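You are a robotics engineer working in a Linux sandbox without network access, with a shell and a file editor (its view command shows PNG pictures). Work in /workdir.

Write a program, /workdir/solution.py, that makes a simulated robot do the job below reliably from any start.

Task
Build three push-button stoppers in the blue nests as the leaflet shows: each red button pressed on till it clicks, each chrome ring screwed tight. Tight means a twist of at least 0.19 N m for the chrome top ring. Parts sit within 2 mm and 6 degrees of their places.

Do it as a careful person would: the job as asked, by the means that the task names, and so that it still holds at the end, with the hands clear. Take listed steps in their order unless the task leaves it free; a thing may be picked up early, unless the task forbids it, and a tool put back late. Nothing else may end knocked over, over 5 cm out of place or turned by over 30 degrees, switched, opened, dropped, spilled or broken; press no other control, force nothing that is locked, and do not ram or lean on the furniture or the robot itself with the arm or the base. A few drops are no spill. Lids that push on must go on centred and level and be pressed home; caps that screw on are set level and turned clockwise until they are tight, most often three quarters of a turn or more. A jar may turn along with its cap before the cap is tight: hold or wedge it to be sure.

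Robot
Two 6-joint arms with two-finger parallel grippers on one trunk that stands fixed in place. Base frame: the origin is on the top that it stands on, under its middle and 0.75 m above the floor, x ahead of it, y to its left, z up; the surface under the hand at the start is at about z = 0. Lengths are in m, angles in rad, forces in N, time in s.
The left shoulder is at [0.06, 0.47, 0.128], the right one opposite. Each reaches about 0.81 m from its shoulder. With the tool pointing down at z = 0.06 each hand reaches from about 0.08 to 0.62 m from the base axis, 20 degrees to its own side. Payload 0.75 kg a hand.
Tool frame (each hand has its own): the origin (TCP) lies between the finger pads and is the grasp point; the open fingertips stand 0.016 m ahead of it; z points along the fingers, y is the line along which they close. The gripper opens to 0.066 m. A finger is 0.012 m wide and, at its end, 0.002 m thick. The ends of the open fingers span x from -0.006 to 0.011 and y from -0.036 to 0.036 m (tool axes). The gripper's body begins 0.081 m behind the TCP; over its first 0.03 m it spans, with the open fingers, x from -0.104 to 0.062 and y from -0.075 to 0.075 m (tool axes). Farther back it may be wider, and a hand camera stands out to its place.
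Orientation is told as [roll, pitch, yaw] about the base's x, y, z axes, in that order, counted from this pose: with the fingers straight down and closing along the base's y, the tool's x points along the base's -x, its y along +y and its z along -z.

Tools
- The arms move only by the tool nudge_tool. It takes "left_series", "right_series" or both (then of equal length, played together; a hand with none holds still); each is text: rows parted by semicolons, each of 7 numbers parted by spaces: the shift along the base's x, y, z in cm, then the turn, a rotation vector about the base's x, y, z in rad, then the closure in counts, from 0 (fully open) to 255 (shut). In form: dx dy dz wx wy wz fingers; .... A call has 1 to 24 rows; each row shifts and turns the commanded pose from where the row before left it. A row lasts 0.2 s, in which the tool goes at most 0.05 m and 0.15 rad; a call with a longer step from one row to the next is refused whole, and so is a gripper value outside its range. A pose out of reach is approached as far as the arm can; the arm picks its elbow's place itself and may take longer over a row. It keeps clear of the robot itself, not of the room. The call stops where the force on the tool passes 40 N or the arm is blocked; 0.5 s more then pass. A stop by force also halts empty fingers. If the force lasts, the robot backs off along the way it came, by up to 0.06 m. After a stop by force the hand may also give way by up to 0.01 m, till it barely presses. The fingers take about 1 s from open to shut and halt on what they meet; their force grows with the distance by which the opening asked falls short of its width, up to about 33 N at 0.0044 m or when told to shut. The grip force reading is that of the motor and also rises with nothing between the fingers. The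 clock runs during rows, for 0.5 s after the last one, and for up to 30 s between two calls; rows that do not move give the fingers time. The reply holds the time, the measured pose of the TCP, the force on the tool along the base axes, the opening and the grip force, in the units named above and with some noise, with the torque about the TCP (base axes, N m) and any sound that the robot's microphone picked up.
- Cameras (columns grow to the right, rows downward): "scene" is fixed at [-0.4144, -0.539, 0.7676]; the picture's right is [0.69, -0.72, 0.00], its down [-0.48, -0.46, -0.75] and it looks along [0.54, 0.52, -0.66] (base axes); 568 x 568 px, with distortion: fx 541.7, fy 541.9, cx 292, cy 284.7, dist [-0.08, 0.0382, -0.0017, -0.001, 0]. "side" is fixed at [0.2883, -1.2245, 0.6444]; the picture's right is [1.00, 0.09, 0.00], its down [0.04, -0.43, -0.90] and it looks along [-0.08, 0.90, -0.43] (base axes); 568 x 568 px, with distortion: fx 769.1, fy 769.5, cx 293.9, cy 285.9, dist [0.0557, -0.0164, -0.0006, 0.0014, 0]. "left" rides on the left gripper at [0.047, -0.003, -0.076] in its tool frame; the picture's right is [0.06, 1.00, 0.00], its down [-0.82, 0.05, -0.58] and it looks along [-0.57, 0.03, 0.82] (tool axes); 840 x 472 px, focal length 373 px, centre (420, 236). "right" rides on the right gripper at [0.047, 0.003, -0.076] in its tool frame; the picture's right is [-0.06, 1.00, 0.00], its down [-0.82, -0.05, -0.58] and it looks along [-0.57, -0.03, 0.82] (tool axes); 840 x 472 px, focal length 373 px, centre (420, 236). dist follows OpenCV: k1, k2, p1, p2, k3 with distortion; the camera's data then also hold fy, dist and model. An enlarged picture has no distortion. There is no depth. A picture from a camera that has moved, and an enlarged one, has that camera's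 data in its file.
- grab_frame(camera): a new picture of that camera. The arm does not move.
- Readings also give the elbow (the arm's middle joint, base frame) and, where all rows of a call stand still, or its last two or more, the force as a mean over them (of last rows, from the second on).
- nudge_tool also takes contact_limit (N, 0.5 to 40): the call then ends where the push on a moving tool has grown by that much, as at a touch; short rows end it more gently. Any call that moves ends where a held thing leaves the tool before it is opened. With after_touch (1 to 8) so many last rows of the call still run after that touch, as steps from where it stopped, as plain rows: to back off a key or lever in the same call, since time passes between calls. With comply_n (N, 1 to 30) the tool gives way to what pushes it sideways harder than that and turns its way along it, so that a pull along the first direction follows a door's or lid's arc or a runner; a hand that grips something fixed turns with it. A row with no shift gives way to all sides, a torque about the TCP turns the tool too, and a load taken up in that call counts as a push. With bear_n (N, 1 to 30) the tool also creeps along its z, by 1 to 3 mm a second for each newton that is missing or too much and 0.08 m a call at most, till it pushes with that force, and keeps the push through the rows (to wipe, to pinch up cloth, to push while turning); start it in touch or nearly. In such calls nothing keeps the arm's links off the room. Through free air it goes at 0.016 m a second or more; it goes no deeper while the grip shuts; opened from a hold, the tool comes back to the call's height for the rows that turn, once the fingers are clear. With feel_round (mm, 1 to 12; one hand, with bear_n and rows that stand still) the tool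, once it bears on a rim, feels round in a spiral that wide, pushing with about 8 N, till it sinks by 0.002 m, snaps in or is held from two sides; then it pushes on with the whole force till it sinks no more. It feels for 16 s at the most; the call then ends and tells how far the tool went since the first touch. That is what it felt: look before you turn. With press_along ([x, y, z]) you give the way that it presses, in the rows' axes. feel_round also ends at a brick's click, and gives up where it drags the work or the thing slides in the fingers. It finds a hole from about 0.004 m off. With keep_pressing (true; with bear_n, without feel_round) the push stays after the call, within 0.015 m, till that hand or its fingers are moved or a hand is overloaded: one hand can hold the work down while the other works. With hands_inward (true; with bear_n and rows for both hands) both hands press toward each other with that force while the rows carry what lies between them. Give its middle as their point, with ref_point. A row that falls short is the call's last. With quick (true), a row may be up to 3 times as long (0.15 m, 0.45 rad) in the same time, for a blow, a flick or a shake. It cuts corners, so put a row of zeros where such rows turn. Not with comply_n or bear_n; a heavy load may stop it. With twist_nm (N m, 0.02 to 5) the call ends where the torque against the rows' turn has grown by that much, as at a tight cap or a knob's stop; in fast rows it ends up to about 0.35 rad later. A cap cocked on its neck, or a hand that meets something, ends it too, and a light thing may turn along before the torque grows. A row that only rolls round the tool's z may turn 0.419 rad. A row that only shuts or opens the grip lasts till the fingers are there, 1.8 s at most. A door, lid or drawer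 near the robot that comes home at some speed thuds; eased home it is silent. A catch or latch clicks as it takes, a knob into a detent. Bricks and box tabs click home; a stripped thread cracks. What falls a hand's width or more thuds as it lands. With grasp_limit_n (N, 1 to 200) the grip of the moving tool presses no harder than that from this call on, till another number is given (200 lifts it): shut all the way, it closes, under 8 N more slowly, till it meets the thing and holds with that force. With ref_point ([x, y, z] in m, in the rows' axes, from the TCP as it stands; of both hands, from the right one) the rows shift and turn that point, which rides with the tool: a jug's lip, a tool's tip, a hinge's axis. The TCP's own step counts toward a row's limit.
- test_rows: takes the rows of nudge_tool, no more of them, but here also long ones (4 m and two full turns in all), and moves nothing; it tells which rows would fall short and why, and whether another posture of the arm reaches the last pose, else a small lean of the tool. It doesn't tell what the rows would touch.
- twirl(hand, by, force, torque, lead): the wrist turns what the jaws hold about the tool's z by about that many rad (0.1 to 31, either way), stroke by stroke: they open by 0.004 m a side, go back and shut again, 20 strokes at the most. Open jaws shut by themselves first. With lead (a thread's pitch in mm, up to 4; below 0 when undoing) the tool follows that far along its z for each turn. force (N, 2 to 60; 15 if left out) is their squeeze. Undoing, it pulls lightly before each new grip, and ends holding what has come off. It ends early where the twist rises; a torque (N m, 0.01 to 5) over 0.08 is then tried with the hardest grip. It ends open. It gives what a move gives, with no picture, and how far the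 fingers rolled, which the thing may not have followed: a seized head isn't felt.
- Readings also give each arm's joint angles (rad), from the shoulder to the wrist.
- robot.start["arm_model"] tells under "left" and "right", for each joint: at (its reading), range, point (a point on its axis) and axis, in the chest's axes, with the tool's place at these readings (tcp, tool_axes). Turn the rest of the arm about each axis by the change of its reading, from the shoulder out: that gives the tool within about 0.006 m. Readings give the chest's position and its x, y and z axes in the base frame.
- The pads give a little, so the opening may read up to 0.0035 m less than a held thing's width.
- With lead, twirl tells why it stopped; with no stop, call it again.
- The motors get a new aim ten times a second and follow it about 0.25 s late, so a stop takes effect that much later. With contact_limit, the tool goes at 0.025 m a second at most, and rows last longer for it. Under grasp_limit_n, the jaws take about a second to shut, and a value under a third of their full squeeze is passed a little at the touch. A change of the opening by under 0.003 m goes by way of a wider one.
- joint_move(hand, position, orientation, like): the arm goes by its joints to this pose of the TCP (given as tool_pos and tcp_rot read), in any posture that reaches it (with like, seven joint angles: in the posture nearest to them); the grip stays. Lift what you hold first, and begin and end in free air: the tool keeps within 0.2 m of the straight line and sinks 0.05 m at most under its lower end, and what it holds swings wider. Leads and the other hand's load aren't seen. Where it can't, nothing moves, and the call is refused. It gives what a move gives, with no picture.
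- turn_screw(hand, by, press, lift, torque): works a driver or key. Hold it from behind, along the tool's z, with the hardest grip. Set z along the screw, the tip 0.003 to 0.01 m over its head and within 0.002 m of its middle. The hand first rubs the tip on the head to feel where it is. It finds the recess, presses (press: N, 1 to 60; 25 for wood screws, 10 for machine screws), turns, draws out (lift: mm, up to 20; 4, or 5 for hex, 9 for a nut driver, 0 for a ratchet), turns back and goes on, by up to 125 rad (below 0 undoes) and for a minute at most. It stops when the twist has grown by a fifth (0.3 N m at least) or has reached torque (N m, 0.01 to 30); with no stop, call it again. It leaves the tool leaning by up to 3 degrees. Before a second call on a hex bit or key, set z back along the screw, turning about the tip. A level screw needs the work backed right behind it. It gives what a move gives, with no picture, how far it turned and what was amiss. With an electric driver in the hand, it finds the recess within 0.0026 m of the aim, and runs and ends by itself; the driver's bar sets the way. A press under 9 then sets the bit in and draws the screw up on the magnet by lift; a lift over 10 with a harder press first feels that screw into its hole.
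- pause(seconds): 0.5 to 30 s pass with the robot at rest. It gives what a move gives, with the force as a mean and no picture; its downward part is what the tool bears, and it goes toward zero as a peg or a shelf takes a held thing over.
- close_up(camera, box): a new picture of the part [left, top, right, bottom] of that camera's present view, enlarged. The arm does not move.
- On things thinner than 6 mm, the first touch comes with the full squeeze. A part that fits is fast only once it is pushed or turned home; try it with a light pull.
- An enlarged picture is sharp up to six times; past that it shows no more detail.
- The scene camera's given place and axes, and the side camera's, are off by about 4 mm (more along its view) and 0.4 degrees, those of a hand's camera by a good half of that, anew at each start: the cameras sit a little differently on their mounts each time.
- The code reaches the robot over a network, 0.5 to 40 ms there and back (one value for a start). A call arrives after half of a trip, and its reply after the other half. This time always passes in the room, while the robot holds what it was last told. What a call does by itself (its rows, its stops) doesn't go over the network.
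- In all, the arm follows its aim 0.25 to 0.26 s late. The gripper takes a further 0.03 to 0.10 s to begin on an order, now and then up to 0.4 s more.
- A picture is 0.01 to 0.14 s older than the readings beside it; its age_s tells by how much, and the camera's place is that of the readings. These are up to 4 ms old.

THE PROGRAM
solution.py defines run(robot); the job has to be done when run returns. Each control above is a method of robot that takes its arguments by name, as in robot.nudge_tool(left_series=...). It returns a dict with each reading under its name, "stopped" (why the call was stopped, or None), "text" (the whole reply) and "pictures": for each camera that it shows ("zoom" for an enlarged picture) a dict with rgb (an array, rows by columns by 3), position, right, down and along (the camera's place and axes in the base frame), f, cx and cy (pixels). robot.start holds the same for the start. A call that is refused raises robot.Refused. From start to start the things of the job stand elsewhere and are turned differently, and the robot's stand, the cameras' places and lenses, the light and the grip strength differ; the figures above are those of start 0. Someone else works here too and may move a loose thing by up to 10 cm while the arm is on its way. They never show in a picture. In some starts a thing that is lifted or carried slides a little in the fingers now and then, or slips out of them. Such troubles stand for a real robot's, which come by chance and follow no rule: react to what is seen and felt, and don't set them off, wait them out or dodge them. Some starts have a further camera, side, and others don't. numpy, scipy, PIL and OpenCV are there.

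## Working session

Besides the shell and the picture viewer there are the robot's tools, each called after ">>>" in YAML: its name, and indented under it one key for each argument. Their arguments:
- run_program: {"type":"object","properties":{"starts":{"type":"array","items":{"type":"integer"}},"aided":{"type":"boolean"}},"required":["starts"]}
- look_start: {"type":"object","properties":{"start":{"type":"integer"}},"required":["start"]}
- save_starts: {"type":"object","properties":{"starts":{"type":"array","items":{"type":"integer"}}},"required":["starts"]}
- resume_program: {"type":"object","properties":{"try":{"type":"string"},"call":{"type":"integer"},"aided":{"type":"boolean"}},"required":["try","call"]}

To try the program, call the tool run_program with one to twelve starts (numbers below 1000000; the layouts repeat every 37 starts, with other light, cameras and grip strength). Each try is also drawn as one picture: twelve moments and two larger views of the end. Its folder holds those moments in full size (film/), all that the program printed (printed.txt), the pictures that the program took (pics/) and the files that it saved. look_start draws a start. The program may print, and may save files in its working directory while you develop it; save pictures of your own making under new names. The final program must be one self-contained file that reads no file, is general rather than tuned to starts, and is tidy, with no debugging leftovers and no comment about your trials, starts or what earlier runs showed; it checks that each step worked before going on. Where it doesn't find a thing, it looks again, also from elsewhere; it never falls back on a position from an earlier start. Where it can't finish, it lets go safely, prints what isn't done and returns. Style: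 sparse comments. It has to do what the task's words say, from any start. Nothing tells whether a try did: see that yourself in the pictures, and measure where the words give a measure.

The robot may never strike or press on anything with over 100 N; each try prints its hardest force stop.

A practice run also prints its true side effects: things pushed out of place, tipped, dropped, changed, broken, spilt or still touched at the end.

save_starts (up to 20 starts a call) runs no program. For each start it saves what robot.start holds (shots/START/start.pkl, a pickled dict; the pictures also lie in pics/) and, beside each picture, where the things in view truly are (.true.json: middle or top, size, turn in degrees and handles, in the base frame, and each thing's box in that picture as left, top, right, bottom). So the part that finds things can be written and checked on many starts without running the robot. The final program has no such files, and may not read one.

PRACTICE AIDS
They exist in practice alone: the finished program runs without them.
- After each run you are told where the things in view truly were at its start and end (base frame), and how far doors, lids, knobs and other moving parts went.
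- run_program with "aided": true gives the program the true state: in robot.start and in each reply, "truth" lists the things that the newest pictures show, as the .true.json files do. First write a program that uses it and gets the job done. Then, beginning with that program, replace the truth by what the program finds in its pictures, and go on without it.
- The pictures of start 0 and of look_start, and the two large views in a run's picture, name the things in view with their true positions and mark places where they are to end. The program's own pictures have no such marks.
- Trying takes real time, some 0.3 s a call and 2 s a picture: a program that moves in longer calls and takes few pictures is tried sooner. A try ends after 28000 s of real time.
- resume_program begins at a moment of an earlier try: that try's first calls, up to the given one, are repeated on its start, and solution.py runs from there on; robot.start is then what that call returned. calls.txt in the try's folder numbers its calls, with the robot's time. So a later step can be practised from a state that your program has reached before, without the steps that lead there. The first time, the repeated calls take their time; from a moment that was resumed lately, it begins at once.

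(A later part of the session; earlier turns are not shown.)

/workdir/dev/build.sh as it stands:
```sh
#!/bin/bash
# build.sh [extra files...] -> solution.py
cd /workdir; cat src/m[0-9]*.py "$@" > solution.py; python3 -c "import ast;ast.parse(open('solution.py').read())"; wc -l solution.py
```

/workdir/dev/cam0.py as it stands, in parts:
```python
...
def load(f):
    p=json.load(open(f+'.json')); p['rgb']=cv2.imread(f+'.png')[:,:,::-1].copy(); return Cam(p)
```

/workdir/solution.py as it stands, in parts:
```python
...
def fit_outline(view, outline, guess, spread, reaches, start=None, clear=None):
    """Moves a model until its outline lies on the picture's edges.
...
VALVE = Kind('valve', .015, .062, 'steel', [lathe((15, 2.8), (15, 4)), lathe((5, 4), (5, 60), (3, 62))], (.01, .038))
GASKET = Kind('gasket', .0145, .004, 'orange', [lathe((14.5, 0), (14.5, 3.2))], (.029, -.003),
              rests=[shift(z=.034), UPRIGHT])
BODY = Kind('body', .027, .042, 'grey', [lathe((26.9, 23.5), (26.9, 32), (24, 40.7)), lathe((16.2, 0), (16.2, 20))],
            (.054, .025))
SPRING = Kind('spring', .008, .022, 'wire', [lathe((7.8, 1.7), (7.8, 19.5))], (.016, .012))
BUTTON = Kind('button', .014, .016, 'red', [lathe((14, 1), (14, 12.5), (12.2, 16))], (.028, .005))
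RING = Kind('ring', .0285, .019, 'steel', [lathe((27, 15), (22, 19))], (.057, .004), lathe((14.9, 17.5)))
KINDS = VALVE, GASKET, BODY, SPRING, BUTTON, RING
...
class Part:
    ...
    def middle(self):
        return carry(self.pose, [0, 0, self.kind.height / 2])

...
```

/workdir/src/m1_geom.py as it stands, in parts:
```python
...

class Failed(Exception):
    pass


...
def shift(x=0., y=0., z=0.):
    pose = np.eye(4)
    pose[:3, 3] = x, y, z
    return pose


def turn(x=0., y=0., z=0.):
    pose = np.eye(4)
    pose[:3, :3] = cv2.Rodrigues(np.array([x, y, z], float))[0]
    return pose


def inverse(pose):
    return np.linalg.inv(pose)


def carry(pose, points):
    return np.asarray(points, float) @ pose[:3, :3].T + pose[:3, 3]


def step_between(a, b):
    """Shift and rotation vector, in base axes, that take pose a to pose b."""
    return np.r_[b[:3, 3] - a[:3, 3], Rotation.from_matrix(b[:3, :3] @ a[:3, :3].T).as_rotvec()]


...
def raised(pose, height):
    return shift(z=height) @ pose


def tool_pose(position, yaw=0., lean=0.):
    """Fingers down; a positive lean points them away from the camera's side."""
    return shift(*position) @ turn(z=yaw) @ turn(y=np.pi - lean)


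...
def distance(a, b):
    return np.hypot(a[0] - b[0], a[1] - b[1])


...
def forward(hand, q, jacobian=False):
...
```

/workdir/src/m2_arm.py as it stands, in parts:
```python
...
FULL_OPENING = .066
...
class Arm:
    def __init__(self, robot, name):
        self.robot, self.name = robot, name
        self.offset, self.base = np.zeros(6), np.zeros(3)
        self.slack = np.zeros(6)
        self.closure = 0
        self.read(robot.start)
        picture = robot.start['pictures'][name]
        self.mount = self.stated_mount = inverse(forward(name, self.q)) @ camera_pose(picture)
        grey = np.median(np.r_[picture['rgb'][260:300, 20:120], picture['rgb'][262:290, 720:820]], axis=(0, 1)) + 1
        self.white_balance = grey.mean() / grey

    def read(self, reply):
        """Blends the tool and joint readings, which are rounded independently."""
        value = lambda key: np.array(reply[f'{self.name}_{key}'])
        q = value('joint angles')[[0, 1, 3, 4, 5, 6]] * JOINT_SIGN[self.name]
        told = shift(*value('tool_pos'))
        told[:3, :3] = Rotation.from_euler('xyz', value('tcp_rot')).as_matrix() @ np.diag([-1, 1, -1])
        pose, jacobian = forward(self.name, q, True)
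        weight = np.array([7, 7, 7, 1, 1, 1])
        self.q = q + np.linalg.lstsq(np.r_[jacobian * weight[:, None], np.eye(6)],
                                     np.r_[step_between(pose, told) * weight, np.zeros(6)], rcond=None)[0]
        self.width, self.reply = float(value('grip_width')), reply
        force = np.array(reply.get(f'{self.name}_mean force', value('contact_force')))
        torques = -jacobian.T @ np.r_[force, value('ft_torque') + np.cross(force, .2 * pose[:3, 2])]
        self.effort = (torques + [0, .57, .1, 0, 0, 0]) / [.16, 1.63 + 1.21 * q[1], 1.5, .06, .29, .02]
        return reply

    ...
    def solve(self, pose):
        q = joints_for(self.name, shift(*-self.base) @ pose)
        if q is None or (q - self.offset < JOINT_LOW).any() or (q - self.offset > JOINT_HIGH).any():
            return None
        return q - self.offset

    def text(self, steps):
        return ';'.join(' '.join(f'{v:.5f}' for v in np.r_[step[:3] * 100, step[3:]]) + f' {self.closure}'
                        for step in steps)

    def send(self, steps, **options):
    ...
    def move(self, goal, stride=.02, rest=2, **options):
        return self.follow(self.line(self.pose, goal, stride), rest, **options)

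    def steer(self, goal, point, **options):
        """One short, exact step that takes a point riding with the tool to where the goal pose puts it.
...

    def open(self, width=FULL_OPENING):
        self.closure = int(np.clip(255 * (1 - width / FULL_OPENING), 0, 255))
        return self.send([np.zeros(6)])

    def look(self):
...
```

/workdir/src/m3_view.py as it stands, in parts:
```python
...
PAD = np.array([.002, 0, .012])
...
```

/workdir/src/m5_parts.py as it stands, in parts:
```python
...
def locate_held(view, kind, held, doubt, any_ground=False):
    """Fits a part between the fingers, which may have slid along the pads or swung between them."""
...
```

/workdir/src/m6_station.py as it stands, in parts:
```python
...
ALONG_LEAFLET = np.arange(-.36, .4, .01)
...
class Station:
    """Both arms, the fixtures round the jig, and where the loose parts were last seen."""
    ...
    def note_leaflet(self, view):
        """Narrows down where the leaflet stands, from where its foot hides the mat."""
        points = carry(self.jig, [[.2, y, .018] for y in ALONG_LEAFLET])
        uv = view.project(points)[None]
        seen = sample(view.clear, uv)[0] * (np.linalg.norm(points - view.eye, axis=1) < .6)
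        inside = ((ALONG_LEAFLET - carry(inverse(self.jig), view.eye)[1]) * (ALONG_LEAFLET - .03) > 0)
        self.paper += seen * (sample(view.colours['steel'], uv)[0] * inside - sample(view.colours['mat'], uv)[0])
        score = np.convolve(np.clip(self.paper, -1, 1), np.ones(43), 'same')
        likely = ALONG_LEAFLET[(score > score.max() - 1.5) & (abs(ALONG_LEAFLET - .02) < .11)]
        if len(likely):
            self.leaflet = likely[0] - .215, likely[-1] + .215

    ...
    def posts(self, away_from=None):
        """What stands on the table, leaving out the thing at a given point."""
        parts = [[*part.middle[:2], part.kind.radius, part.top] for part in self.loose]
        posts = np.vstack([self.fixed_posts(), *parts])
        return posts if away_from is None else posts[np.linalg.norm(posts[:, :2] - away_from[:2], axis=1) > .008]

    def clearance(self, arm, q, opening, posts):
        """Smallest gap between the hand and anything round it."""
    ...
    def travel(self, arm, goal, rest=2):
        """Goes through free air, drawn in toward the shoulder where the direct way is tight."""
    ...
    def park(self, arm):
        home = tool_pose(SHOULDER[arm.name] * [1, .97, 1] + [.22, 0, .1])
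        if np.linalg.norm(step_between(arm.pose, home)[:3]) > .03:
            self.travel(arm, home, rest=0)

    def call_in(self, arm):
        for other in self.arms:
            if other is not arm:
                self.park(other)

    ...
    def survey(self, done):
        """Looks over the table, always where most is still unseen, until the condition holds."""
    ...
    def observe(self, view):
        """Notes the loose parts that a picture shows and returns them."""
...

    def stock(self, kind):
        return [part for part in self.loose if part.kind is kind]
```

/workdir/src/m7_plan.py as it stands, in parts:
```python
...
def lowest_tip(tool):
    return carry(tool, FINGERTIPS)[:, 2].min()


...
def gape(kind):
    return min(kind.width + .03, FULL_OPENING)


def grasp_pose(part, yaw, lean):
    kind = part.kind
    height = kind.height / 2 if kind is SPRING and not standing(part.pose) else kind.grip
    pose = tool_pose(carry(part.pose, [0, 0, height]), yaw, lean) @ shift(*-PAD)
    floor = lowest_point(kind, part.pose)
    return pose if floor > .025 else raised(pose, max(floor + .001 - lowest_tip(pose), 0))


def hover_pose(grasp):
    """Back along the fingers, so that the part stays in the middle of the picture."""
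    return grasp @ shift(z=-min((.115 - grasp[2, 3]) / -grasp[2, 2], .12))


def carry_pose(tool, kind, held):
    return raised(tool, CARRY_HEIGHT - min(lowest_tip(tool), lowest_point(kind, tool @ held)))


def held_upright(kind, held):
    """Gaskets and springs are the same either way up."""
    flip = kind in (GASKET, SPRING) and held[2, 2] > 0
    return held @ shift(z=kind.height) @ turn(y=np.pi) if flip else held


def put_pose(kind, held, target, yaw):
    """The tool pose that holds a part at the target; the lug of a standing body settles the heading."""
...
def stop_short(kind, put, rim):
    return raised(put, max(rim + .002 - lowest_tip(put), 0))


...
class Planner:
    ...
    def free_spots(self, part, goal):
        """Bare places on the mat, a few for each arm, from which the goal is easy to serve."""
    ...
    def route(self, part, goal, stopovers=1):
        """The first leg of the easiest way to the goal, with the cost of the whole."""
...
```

View /workdir/v/m.png

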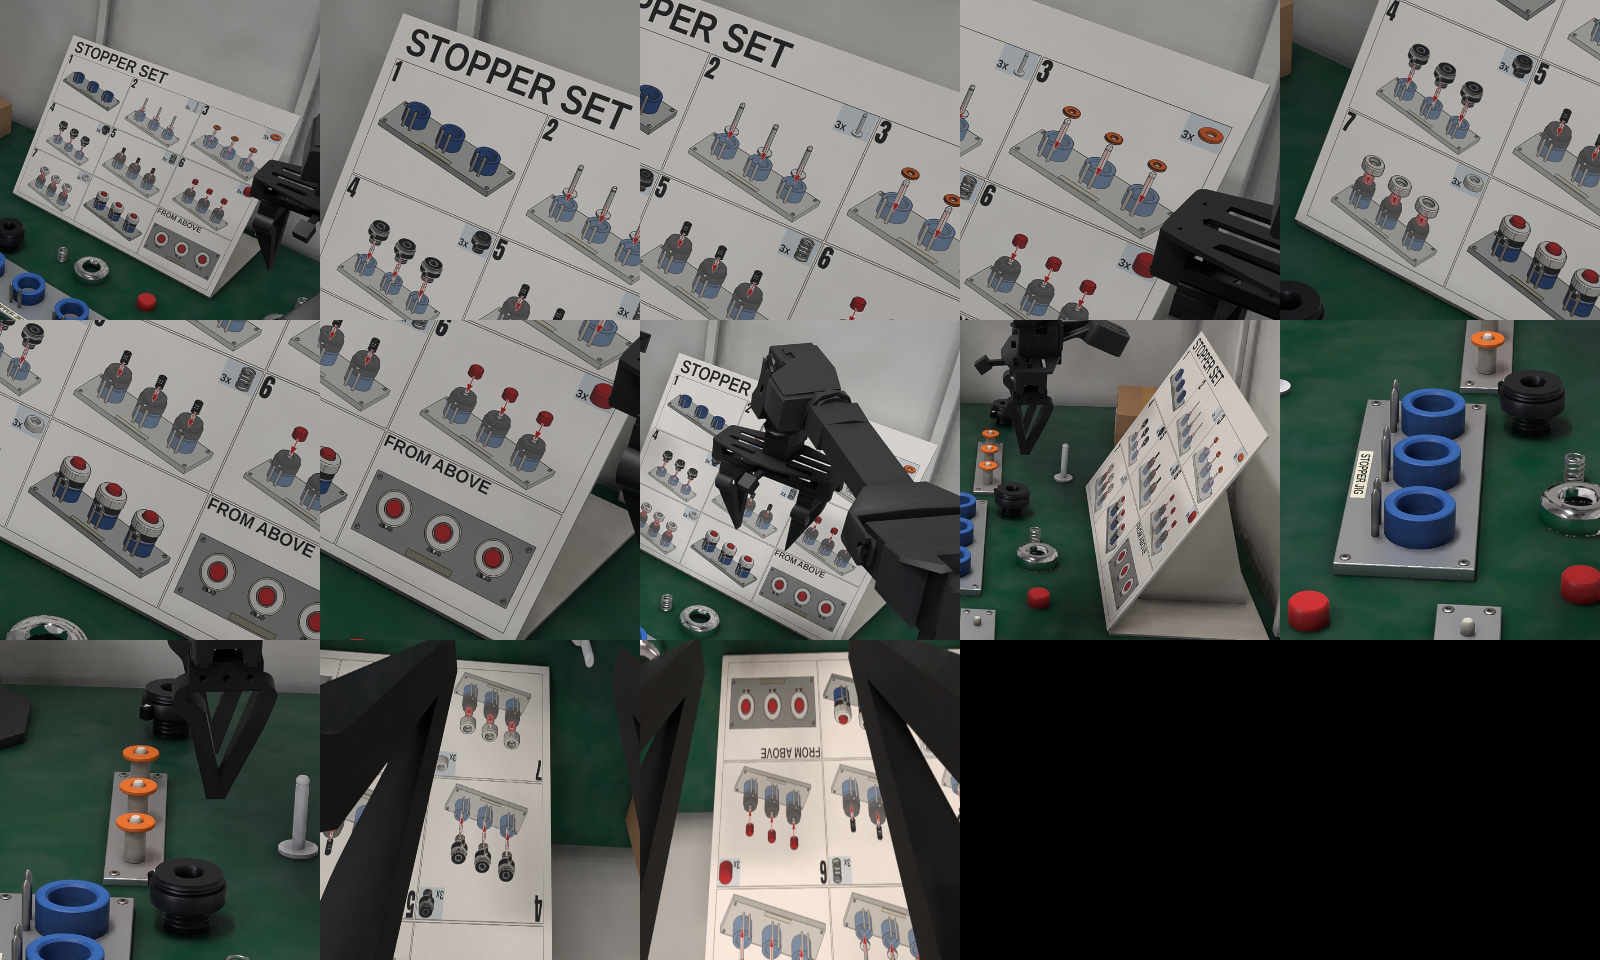

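```bash
cd /workdir; python3 - <<'E'
import pickle,collections,glob
c=collections.Counter(); ex={}
for f in glob.glob('runs/01[34]*/log.pkl'):
    log=pickle.load(open(f,'rb'))
    for l in log:
        if l[0]=='note': continue
        for k,v in l[2].items():
            if not k.startswith(('left_','right_','chest')) or 'mean' in k: c[l[0],k]+=1; ex[l[0],k]=str(v)[:150].replace('\n','|')
        if l[2].get('stopped'): c['STOP',l[2]['stopped'][:140]]+=1
        if l[0]=='grab_frame': g=l[2].keys()
for k,v in c.items(): print(k,v,ex.get(k,''))
print(g)
E
cat dev/j1.py | head -30; cat dev/ih.py | head -40; grep -n "test_rows" -r dev src | head
```

```text
('start', 'stopped') 7 None
('start', 'text') 7 time_s: 0.0|left_tool_pos: [0.3212, 0.149, 0.2293]|left_tcp_rot: [0.009, 0.007, -0.002]|left_contact_force: [0.0, -0.5, 0.5]|left_ft_torque: [-0.02, 0
('start', 'time_s') 7 0.0
('start', 'arm_model') 7 {'left': {'at': [0.8875, 0.19583, 0.0, 1.31388, 0.0, 1.6441, 0.88453], 'range': [[-3.05433, 3.05433], [-1.81514, 1.22173], [0.0, 0.0], [0.03491, 3.106
('nudge_tool', 'stopped') 2148 None
('nudge_tool', 'text') 2148 time_s: 795.1|left_tool_pos: [0.2759, 0.4548, 0.2281]|left_tcp_rot: [-0.005, -0.007, -0.002]|left_contact_force: [0.0, 0.2, 0.5]|left_mean force: [0.2
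('nudge_tool', 'time_s') 2148 795.1
('nudge_tool', "right joints allow a turn about the tool's z of") 1010 [0.0, -6.109]
('nudge_tool', 'left_mean force') 1870 [0.25, 0.28, 0.16]
('nudge_tool', 'right_mean force') 1870 [-2.88, -6.07, -1.8]
('nudge_tool', "left joints allow a turn about the tool's z of") 1138 [2.967, -2.967]
('test_rows', 'stopped') 432 None
('test_rows', 'text') 432 every row is in reach
('test_rows', 'left hand would fall short') 177 row 2 (row 2: the arm would meet the robot's body; short by 0.004 m and 0.0 rad; no clear posture reaches the last pose from here; it does with the to
('test_rows', 'every row is in reach') 255 
('start', 'truth') 4 [{'name': 'white stopper valve', 'centre': [0.085, -0.021, 0.031], 'size': [0.03, 0.03, 0.062], 'yaw': 144.0, 'tilt': 0, 'foot_top_z': [0.0, 0.062]}, 
('nudge_tool', 'truth') 1492 [{'name': 'white stopper valve', 'centre': [0.226, -0.116, 0.041], 'size': [0.03, 0.03, 0.062], 'yaw': 20.0, 'tilt': 1, 'foot_top_z': [0.01, 0.073]}, 
('grab_frame', 'stopped') 744 None
('grab_frame', 'text') 744 taken
('grab_frame', 'taken') 744 
('grab_frame', 'truth') 744 [{'name': 'white stopper valve', 'centre': [0.225, -0.114, 0.041], 'size': [0.03, 0.03, 0.062], 'yaw': 19.0, 'tilt': 0, 'foot_top_z': [0.01, 0.072]}, 
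('nudge_tool', 'left hand out of reach, approached as far as the arm can') 24 row 1 (row 1: the arm would meet the robot's body; short by 0.005 m and 0.0 rad)
('nudge_tool', 'heard') 12 snap
('twirl', 'stopped') 4 the force on the tool changed by as much as was asked; the commanded pose is now the measured one
('twirl', 'text') 4 time_s: 794.4|left_tool_pos: [0.2759, 0.4548, 0.2281]|left_tcp_rot: [-0.005, -0.007, -0.002]|left_contact_force: [0.1, -0.9, 0.8]|left_ft_torque: [-0.
('twirl', 'time_s') 4 794.4
('twirl', 'fingers rolled') 4 2.094
('twirl', 'strokes') 4 2
('twirl', 'truth') 4 [{'name': 'white stopper valve', 'centre': [0.226, -0.116, 0.041], 'size': [0.03, 0.03, 0.062], 'yaw': 20.0, 'tilt': 1, 'foot_top_z': [0.01, 0.073]}, 
('STOP', 'the force on the tool changed by as much as was asked; the commanded pose is now the measured one') 2 
('nudge_tool', 'stops so far') 44 1, the hardest at 40 N
('nudge_tool', 'stopped in row 1 (right hand)') 1 the force on the tool passed its limit at 40 N (the readings are from after the stop); the commanded pose is now the measured one
('STOP', 'stopped in row 1 (right hand): the force on the tool passed its limit at 40 N (the readings are from after the stop); the commanded pose is ') 1 
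('twirl', 'left_mean force') 2 [0.9, -0.59, 1.05]
('twirl', 'right_mean force') 2 [1.05, 4.43, 2.09]
('twirl', 'stops so far') 1 1, the hardest at 40 N
('STOP', 'the grip shut on nothing') 2 
dict_keys(['stopped', 'text', 'taken', 'truth'])
from off import *
np.set_printoptions(precision=1,suppress=True,linewidth=220,floatmode='fixed',sign=' ')
def stem_outline(view,pose):
    g=view.colours['grey']; one=np.ones_like(g)
    P,n=silhouette(view,pose,lathe((5,30),(5,70),(3,72)),2); m=P[:,2]>.031
    yield P[m],n[m],g,one
ims=[]
for r in sys.argv[1:]:
    R=Run(r); S=R.S; recal(R); print([a.base*1e3 for a in S.arms])
    for e in episodes(R):
        if 'after' not in e or e['kind'] not in(VALVE,GASKET): continue
        v=R.view(e['after']); i=e['index']; N=S.nest(i)
        def nest_outline(view,pose):
            for o in list(jig_outline(view,pose@shift(y=-(i-1)*.085)))[3*i:3*i+3]: yield o[0]-[0,(i-1)*.085,0],*o[1:]
        f=fit_outline(v,nest_outline,N,[.003,.003,.0005,1e-5,1e-5,1e-5],(6,3,2,2)); g=fit_outline(v,nest_outline,N,[.003,.003,.003,1e-5,1e-5,1e-5],(6,3,2,2))
        s=fit_outline(v,stem_outline,f.pose,[.002,.002,.0002,1e-5,1e-5,1e-5],(8,4,2,2))
        print(r[9:],e['kind'].name,e['after']['h'][0],i,(f.pose-N)[:3,3]*1e3,round(f.support,2),(g.pose-N)[:3,3]*1e3,'stem',(s.pose-f.pose)[:2,3]*1e3,round(s.support,2))
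        u=v.project(carry(N,[0,0,.04])); ims.append(draw(v,[(nest_outline,f.pose,(0,0,255)),(stem_outline,s.pose,(0,255,255))],(u[0]-90,u[1]-90,u[0]+90,u[1]+90)))
sheet(ims,8)
from off import *
np.set_printoptions(precision=1,suppress=True,linewidth=220,floatmode='fixed',sign=' ')
def held_fit(v,k,held,sx=.004,st=.1):
    P=v.tool@held; R=v.tool[:3,:3]; g=carry(v.tool,[0,0,.012]); sp=np.zeros((6,6))
    sp[:3,:3]=R*[sx,.0006,sx]; sp[3:,3:]=R*[.01,st,.01]; sp[:3,3:]=np.cross(sp[3:,3:].T,P[:3,3]-g).T
    return fit_outline(v,k.outline,P,sp,(14,8,4,2,2))
if __name__=='__main__':
  for r in sys.argv[1:]:
    R=Run(r)
    for e in episodes(R):
        if 'over' not in e: continue
        k=e['kind']; o=f'{r[9:]} {e["inhand"]["n"]} {k.name:7}'
        for t in ('gripped','inhand','over'):
            v=R.view(e[t]); f=held_fit(v,k,e['held']); H=inverse(v.tool)@f.pose; g=carry(inverse(e['held']),[0,0,.012])
            o+=f' | {(carry(H,g)-[0,0,.012])*1e3} {np.degrees(step_between(e["held"],H)[4]):5.1f} s{f.support:.2f}'
        print(o)
src/t_pos.py:25:            t=robot.test_rows(left_series=arm.text([np.r_[0,0,0,st[3:]],np.r_[st[:3],0,0,0]]))
```

```bash
cd /workdir; python3 - <<'E'
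import re
s=open('src/m1_geom.py').read()
s=s.replace('''class Failed(Exception):
    pass
''','''class Failed(Exception):
    """A step did not work out."""
''')
open('src/m1_geom.py','w').write(s)
s=open('src/m2_arm.py').read()
s=s.replace('''        self.closure = 0
        self.read(robot.start)''','''        self.closure, self.sounds = 0, ''
        self.read(robot.start)''')
s=s.replace('''        self.width, self.reply = float(value('grip_width')), reply
''','''        self.width, self.twist = float(value('grip_width')), value('ft_torque') @ pose[:3, 2]
        self.sounds += str(reply.get('heard', ''))
''')
s=s.replace('''    def open(self, width=FULL_OPENING):
        self.closure = int(np.clip(255 * (1 - width / FULL_OPENING), 0, 255))
        return self.send([np.zeros(6)])
''','''    def can_reach(self, goal):
        """Asks the robot, which also knows where the arm would meet its own body."""
        if self.solve(goal) is None:
            return False
        step = step_between(forward(self.name, self.q), forward(self.name, self.solve(goal)))
        reply = self.robot.test_rows(**{f'{self.name}_series': self.text([step])})
        return f'{self.name} hand would fall short' not in reply

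    def set_opening(self, width):
        self.closure = int(np.clip(255 * (1 - width / FULL_OPENING), 0, 255))

    def grip(self, width, **options):
        self.set_opening(width)
        return self.send([np.zeros(6)], **options)
''')
open('src/m2_arm.py','w').write(s)
s=open('src/m6_station.py').read()
s=s.replace("np.ones(43), 'same')","np.ones(41), 'same')").replace("(abs(ALONG_LEAFLET - .02) < .11)","(abs(ALONG_LEAFLET - .03) < .13)").replace("likely[0] - .215, likely[-1] + .215","likely[0] - .21, likely[-1] + .21")
open('src/m6_station.py','w').write(s)
E
cat > src/m8_job.py <<'E'


# ---------------------------------------------------------------- handling one part

class Handling:
    """Takes a part with one hand and keeps track of how it sits between the fingers."""

    def __init__(self, station, part, way):
        self.station, self.part, self.way = station, part, way
        self.arm, self.kind, self.held = way.arm, part.kind, None

    @property
    def foot(self):
        return self.held[:3, 3]

    def holding(self):
        return self.held is not None and self.arm.closure == 255 and self.arm.width > .003

    def descend(self, pose, point, stride=.005):
        """Steers down in short steps and tells how far short it ended; where it is held up, it eases off."""
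        arm, end = self.arm, carry(pose, point)[2]
        start = carry(arm.pose, point)[2]
        for aim in np.linspace(start, end, int(abs(start - end) / stride) + 2)[1:]:
            if arm.steer(raised(pose, aim - end), point)['stopped']:
                raise Failed(f'the {arm.name} hand was stopped')
            short = carry(arm.pose, point)[2] - aim
            if short > .0024:
                arm.send([np.r_[0, 0, short, 0, 0, 0]])
                break
        return carry(arm.pose, point)[2] - end

    def line_up(self, pose, point, within):
        """Steers till the point is over its place, sinking the last bit as it does so."""
        for height in (.006, .003, .0015, .0005, 0, 0, 0):
            self.arm.steer(raised(pose, height), point)
            if height < .002 and distance(carry(self.arm.pose, point), carry(pose, point)) < within:
                return

    def sight(self):
        part, before = self.part, self.part.middle
        if part not in self.station.observe(self.arm.look()):
            return False
        if distance(part.middle, before) > .012 or part.kind is not self.kind:
            raise Failed(f'a {self.kind.name} has moved')
        return True

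    def pick(self):
        station, part, way, arm, kind = self.station, self.part, self.way, self.arm, self.kind
        station.call_in(arm)
        arm.set_opening(gape(kind))
        part.tried.append(way)
        station.travel(arm, hover_pose(grasp_pose(part, way.yaw, way.lean)))
        if not self.sight():
            station.doubt(part)
            raise Failed(f'a {kind.name} is not where it was')
        grasp = grasp_pose(part, way.yaw, way.lean)
        if not arm.can_reach(grasp) or station.clearance(arm, arm.solve(grasp), gape(kind), station.posts(part.middle)) < -.002:
            raise Failed(f'a {kind.name} cannot be taken that way')
        back = (part.top + .006 - lowest_tip(grasp)) / -grasp[2, 2]
        arm.move(grasp @ shift(z=-back - .004))
        self.sight()
        grasp = grasp_pose(part, way.yaw, way.lean)
        arm.steer(grasp @ shift(z=-back), PAD)
        if back > .025:
            arm.steer(grasp @ shift(z=-back / 2), PAD)
        arm.steer(grasp @ shift(z=-.005), PAD)
        if self.descend(grasp, PAD) > .003:
            raise Failed(f'the fingers met something beside a {kind.name}')
        arm.grip(0)
        if abs(arm.width + .001 - kind.width) > .0035:
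            raise Failed(f'a {kind.name} was not gripped well')
        self.held = held_upright(kind, inverse(arm.pose) @ part.pose)
        self.held[1, 3] -= carry(self.held, [0, 0, kind.height / 2])[1]
        station.loose.remove(part)
        self.check_hold()
        start = arm.pose
        for height in (.004, .010):
            arm.steer(raised(start, height), PAD)
        arm.move(carry_pose(start, kind, self.held), .012)
        self.check_hold()

    def check_hold(self):
        """Measures where the part now sits, and tells whether it has slid."""
        if not self.holding():
            raise Failed(f'a {self.kind.name} slipped out of the fingers')
        view, before = self.arm.look(), self.held
        near = locate_held(view, self.kind, before, .001, any_ground=True)
        far = locate_held(view, self.kind, before, .004)
        fit = far if far.edges > 1.2 * near.edges + 4 else near
        if fit.support > .4:
            self.held = inverse(view.tool) @ fit.pose
        return np.linalg.norm(self.foot - before[:3, 3]) > .001

    def let_go(self):
        arm = self.arm
        arm.grip(self.kind.width + .008)
        self.held = None
        arm.move(raised(arm.pose, max(.08 - lowest_tip(arm.pose), .01)), .007, rest=0)
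        arm.set_opening(FULL_OPENING)
        arm.move(hover_pose(arm.pose))

    def aim(self, target):
        return put_pose(self.kind, self.held, target, self.way.put_yaw)

    def bring(self, target, height):
        """Carries the part over the target and lines it up with its foot at the given height."""
        self.station.travel(self.arm, carry_pose(self.aim(target), self.kind, self.held))
        self.check_hold()
        for _ in range(3):
            self.line_up(raised(self.aim(target), height - target[2, 3]), self.foot, .0007)
            if not self.check_hold():
                break

    def set_down(self, target):
        self.bring(target, target[2, 3] + .012)
        self.descend(stop_short(self.kind, raised(self.aim(target), -.001), -.001), self.foot)
        self.part.pose, self.part.tried = target, []
        self.station.loose.append(self.part)
        self.let_go()

    def insert(self, target):
        kind = self.kind
        for _ in range(4):
            self.bring(target, kind.entry + .003)
            put = stop_short(kind, raised(self.aim(target), -.002), kind.rim)
            self.arm.sounds = ''
            short = self.descend(put, self.foot)
            if short < .005 and (kind is not BUTTON or self.press(put)):
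                return self.let_go()
            self.arm.move(carry_pose(self.arm.pose, kind, self.held), .006)
            self.check_hold()
        raise Failed(f'a {kind.name} does not go in')

    def press(self, put):
        arm, pushed = self.arm, 0
        while 'snap' not in arm.sounds and pushed < .014:
            arm.send([np.r_[0, 0, -.002, 0, 0, 0], np.zeros(6)])
            pushed += .002
        if pushed:
            arm.send([np.r_[0, 0, pushed, 0, 0, 0]])
        return 'snap' in arm.sounds


# ---------------------------------------------------------------- the job

class Job:
    def __init__(self, robot):
        self.station = Station(robot)
        self.planner = Planner(self.station)
        self.fitted = [0, 0, 0]
        self.stems = np.zeros((3, 3))

    def seat(self, kind, index):
        guide = .5 if kind in (BODY, RING) else 1
        return shift(*self.stems[index] * guide) @ self.station.nest(index) @ shift(z=kind.seat) @ turn(z=np.pi)

    def inspect(self, view, kind, index):
        nest = self.station.nest(index)
        if kind in (VALVE, GASKET, BODY, SPRING):
            stem = fit_outline(view, stem_outline, nest, [.002, .002, .0002, 1e-5, 1e-5, 1e-5], (8, 4, 2, 2))
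            if stem.support > .7 and distance(stem.pose[:, 3], nest[:, 3]) < .003:
                self.stems[index, :2] = (stem.pose - nest)[:2, 3]
        return True

    def tighten(self, index):
        station, seat = self.station, self.seat(RING, index)
        options = []
        for arm in station.arms:
            for yaw in YAWS:
                pose = tool_pose(carry(seat, [0, 0, .018]), yaw)
                q = arm.solve(pose)
                if q is not None and -2.7 < q[5] < -2.3:
                    options.append((-q[2], arm, pose))
        _, arm, pose = min(options, key=lambda option: option[0])
        station.call_in(arm)
        for stroke in range(4):
            arm.set_opening(FULL_OPENING)
            station.travel(arm, raised(pose, .04))
            arm.look()
            for height in (.028, .022, .016, .01, .005, 0):
                arm.steer(raised(pose, height), np.zeros(3))
            arm.grip(0)
            note('stroke', z=arm.pose[2, 3], twist=arm.twist)
            tight = False
            while arm.q[5] < 2.5 and not tight:
                axis = forward(arm.name, arm.q)[:3, 2]
                reply = arm.send([np.r_[0, 0, -.0002, axis * .1]] * 2 + [np.zeros(6)])
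                note('roll', q=arm.q[5], z=arm.pose[2, 3], twist=arm.twist, f=reply[arm.name + '_contact_force'], w=arm.width)
                tight = abs(arm.twist) > .25
            print('stroke', stroke, round(arm.q[5], 2), round(arm.pose[2, 3] * 1e3, 1), round(arm.twist, 2), arm.sounds)
            arm.grip(FULL_OPENING)
            arm.move(raised(arm.pose, .04), .007)
            if tight:
                break
        arm.look()

    def choose(self, kind, nests):
        station = self.station
        sure = lambda: [part for part in station.stock(kind) if part.quality > .5]
        if not station.stock(kind) or not sure():
            station.unseen[:] = True
            station.survey(sure)
        parts = sorted(station.stock(kind), key=lambda part: -part.quality)[:len(nests)]
        if not parts:
            return None
        return min(parts, key=lambda part: part.middle[1])

    def fit(self, part, index):
        kind, goal = part.kind, self.seat(part.kind, index)
        way = self.planner.route(part, goal)
        if way.arm is None:
            self.station.loose.remove(part)
            raise Failed(f'a {kind.name} is out of reach')
        handling = Handling(self.station, part, way)
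        try:
            handling.pick()
            if way.target is not goal:
                return handling.set_down(way.target)
            handling.insert(goal)
        except Failed:
            self.recover(handling)
            raise
        if self.inspect(way.arm.look(), kind, index):
            if kind is RING:
                self.tighten(index)
            self.fitted[index] += 1

    def recover(self, handling):
        arm = handling.arm
        if handling.holding():
            arm.move(carry_pose(arm.pose, handling.kind, handling.held), .008)
            targets = [shift(*spot) @ turn(z=np.pi) for spot in self.planner.free_spots(handling.part, arm.pose)]
            puts = [self.planner.put(arm, handling.kind, handling.held, target, -.001) for target in targets]
            best = np.argmin([cost for cost, _ in puts])
            handling.way.put_yaw = puts[best][1]
            handling.set_down(targets[best])
        else:
            arm.grip(max(gape(handling.kind), arm.width))
            if arm.pose[2, 3] < .1:
                arm.move(hover_pose(arm.pose), .008)
            arm.grip(FULL_OPENING)
            self.station.observe(arm.look())

    def build(self):
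        station = self.station
        station.calibrate()
        station.survey(lambda: all(sum(part.quality > .5 for part in station.stock(kind)) >= 3 for kind in KINDS))
        for level, kind in enumerate(KINDS):
            for _ in range(12):
                nests = [index for index in range(3) if self.fitted[index] == level]
                part = self.choose(kind, nests) if nests else None
                if part is None:
                    break
                try:
                    self.fit(part, nests[0])
                except Failed as trouble:
                    print(f'{trouble}; trying again')

    def finish(self):
        for arm in self.station.arms:
            arm.grip(FULL_OPENING)
            self.station.park(arm)
        for index, count in enumerate(self.fitted):
            if count < len(KINDS):
                print(f'Not done: stopper {index + 1} lacks its', ', '.join(kind.name for kind in KINDS[count:]))


def run(robot):
    job = Job(robot)
    try:
        job.build()
    except (Failed, robot.Refused) as trouble:
        print(f'Giving up: {trouble}')
    job.finish()
E
python3 - <<'E'
s=open('/workdir/src/m6_station.py').read()
s=s.replace('''    def stock(self, kind):''','''    def doubt(self, part):
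        part.quality -= .3
        if part.quality < .36:
            self.loose.remove(part)

    def stock(self, kind):''')
open('/workdir/src/m6_station.py','w').write(s)
E
cat > src/dev_log.py <<'E'


# ---- dev harness
import pickle, traceback, builtins, time
LOG = []
SPY = []
class Spy:
    def __init__(s, r):
        s.r = r; s.start = r.start; s.Refused = r.Refused; s.rec('start', {}, r.start); s.n = 0; s.t = 0; SPY.append(s)
    def rec(s, name, kw, r):
        d = {k: v for k, v in r.items() if k not in ('pictures', 'text')}
        if name != 'grab_frame' and name != 'start': d.pop('truth', None)
        LOG.append((name, kw, d)); s.t = r.get('time_s', getattr(s, 't', 0))
    def __getattr__(s, name):
        def call(**kw):
            r = getattr(s.r, name)(**kw); s.rec(name, kw, r); s.n += 1; return r
        return call
def note(tag, **kw): LOG.append(('note', tag, kw))
def print(*a, **k):
    note('print', text=' '.join(map(str, a))); builtins.print(f'[{SPY[0].n}]', *a, **k)
_look = Arm.look
def look(self):
    v = _look(self); v.n = self.robot.n; note('view', n=v.n, h=self.name, q=v.q, w=v.opening, offset=self.offset.copy(), mount=self.mount.copy()); return v
Arm.look = look
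_calibrate = Station.calibrate
def calibrate(self):
    _calibrate(self); note('cal', jig=self.jig, arms={a.name: (a.offset, a.mount, a.base) for a in self.arms}, leaflet=self.leaflet)
Station.calibrate = calibrate
def traced(cls, name, before=None, after=None):
    f = getattr(cls, name)
    def g(self, *a, **k):
        b = before(self, *a, **k) if before else None
        if b is not None: note(name, **b)
        r = f(self, *a, **k)
        if after: note(name + '>', **after(self, r, *a, **k))
        return r
    setattr(cls, name, g)
def state(job): return dict(fitted=list(job.fitted), stems=job.stems.copy(), loose=[(p.kind.name, p.pose, p.quality) for p in job.station.loose],
                            arms={a.name: (a.slack.copy(), a.closure) for a in job.station.arms})
traced(Job, 'fit', lambda j, part, index: dict(kind=part.kind.name, at=part.middle, index=index, quality=part.quality, state=state(j)))
traced(Job, 'tighten', lambda j, index: dict(index=index, state=state(j)))
traced(Job, 'inspect', None, lambda j, r, view, kind, index: dict(kind=kind.name, index=index, ok=r, stem=j.stems[index].copy()))
traced(Job, 'recover', lambda j, h: dict(kind=h.kind.name))
traced(Station, 'survey', lambda s, *a, **k: {}, lambda s, r, *a, **k: dict(ok=r))
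traced(Handling, 'pick', lambda h: dict(kind=h.kind.name, arm=h.arm.name, yaw=h.way.yaw, lean=h.way.lean, put_yaw=h.way.put_yaw, cost=h.way.cost, target=h.way.target[:3, 3]))
traced(Handling, 'sight', None, lambda h, r: dict(ok=r, pose=h.part.pose, kind=h.kind.name))
_check = Handling.check_hold
def check_hold(h):
    before = h.held; r = _check(h); note('hold', kind=h.kind.name, before=before, held=h.held, slid=r, d=step_between(before, h.held)); return r
Handling.check_hold = check_hold
traced(Handling, 'descend', None, lambda h, r, pose, point, *a, **k: dict(short=r, z=carry(h.arm.pose, point)[2], miss=carry(h.arm.pose, point) - carry(pose, point)))
traced(Handling, 'line_up', None, lambda h, r, pose, point, *a, **k: dict(miss=carry(h.arm.pose, point) - carry(pose, point), tilt=step_between(pose, h.arm.pose)[3:]))
traced(Handling, 'press', None, lambda h, r, *a: dict(ok=r, z=carry(h.arm.pose, h.foot)[2]))
traced(Handling, 'let_go', lambda h: dict(kind=h.kind.name))
_run = run
def run(robot):
    try: _run(Spy(robot))
    except Exception: builtins.print(traceback.format_exc()[-700:])
    finally: pickle.dump(LOG, open('log.pkl', 'wb')); builtins.print('end', SPY[0].n, SPY[0].t)
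E
dev/build.sh src/dev_log.py; python3 -m pyflakes solution.py 2>&1 | head; grep -n "\.open(\|\.reply" src/m*.py
```

```text
1425 solution.py
python3.13: No module named pyflakes
```

```bash
cd /workdir; python3 - <<'E'
s=open('src/m8_job.py').read()
s=s.replace('''            tight = False
''','''            arm.send([np.r_[0, 0, -.003, 0, 0, 0]])
            tight = False
''')
s=s.replace("[np.r_[0, 0, -.0002, axis * .1]] * 2 + [np.zeros(6)]","[np.r_[0, 0, 0, axis * .14], np.zeros(6)]")
s=s.replace('''            arm.grip(FULL_OPENING)
            arm.move(raised(arm.pose, .04), .007)
            if tight''','''            arm.send([np.r_[0, 0, .003, -axis * .05]])
            arm.grip(FULL_OPENING)
            arm.move(raised(arm.pose, .04), .007)
            if tight''')
s=s.replace("print('stroke', stroke, round(arm.q[5], 2), round(arm.pose[2, 3] * 1e3, 1), round(arm.twist, 2), arm.sounds)","print(f'stroke {stroke} {arm.q[5]:.2f} {arm.pose[2, 3] * 1e3:.1f} {arm.twist:.2f}', arm.sounds)")
s=s.replace("for stroke in range(4):","for stroke in range(3):")
s=s.replace("print(f'{trouble}; trying again')","print(trouble)")
open('src/m8_job.py','w').write(s)
E
dev/build.sh src/dev_log.py
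```

```text
1427 solution.py
```

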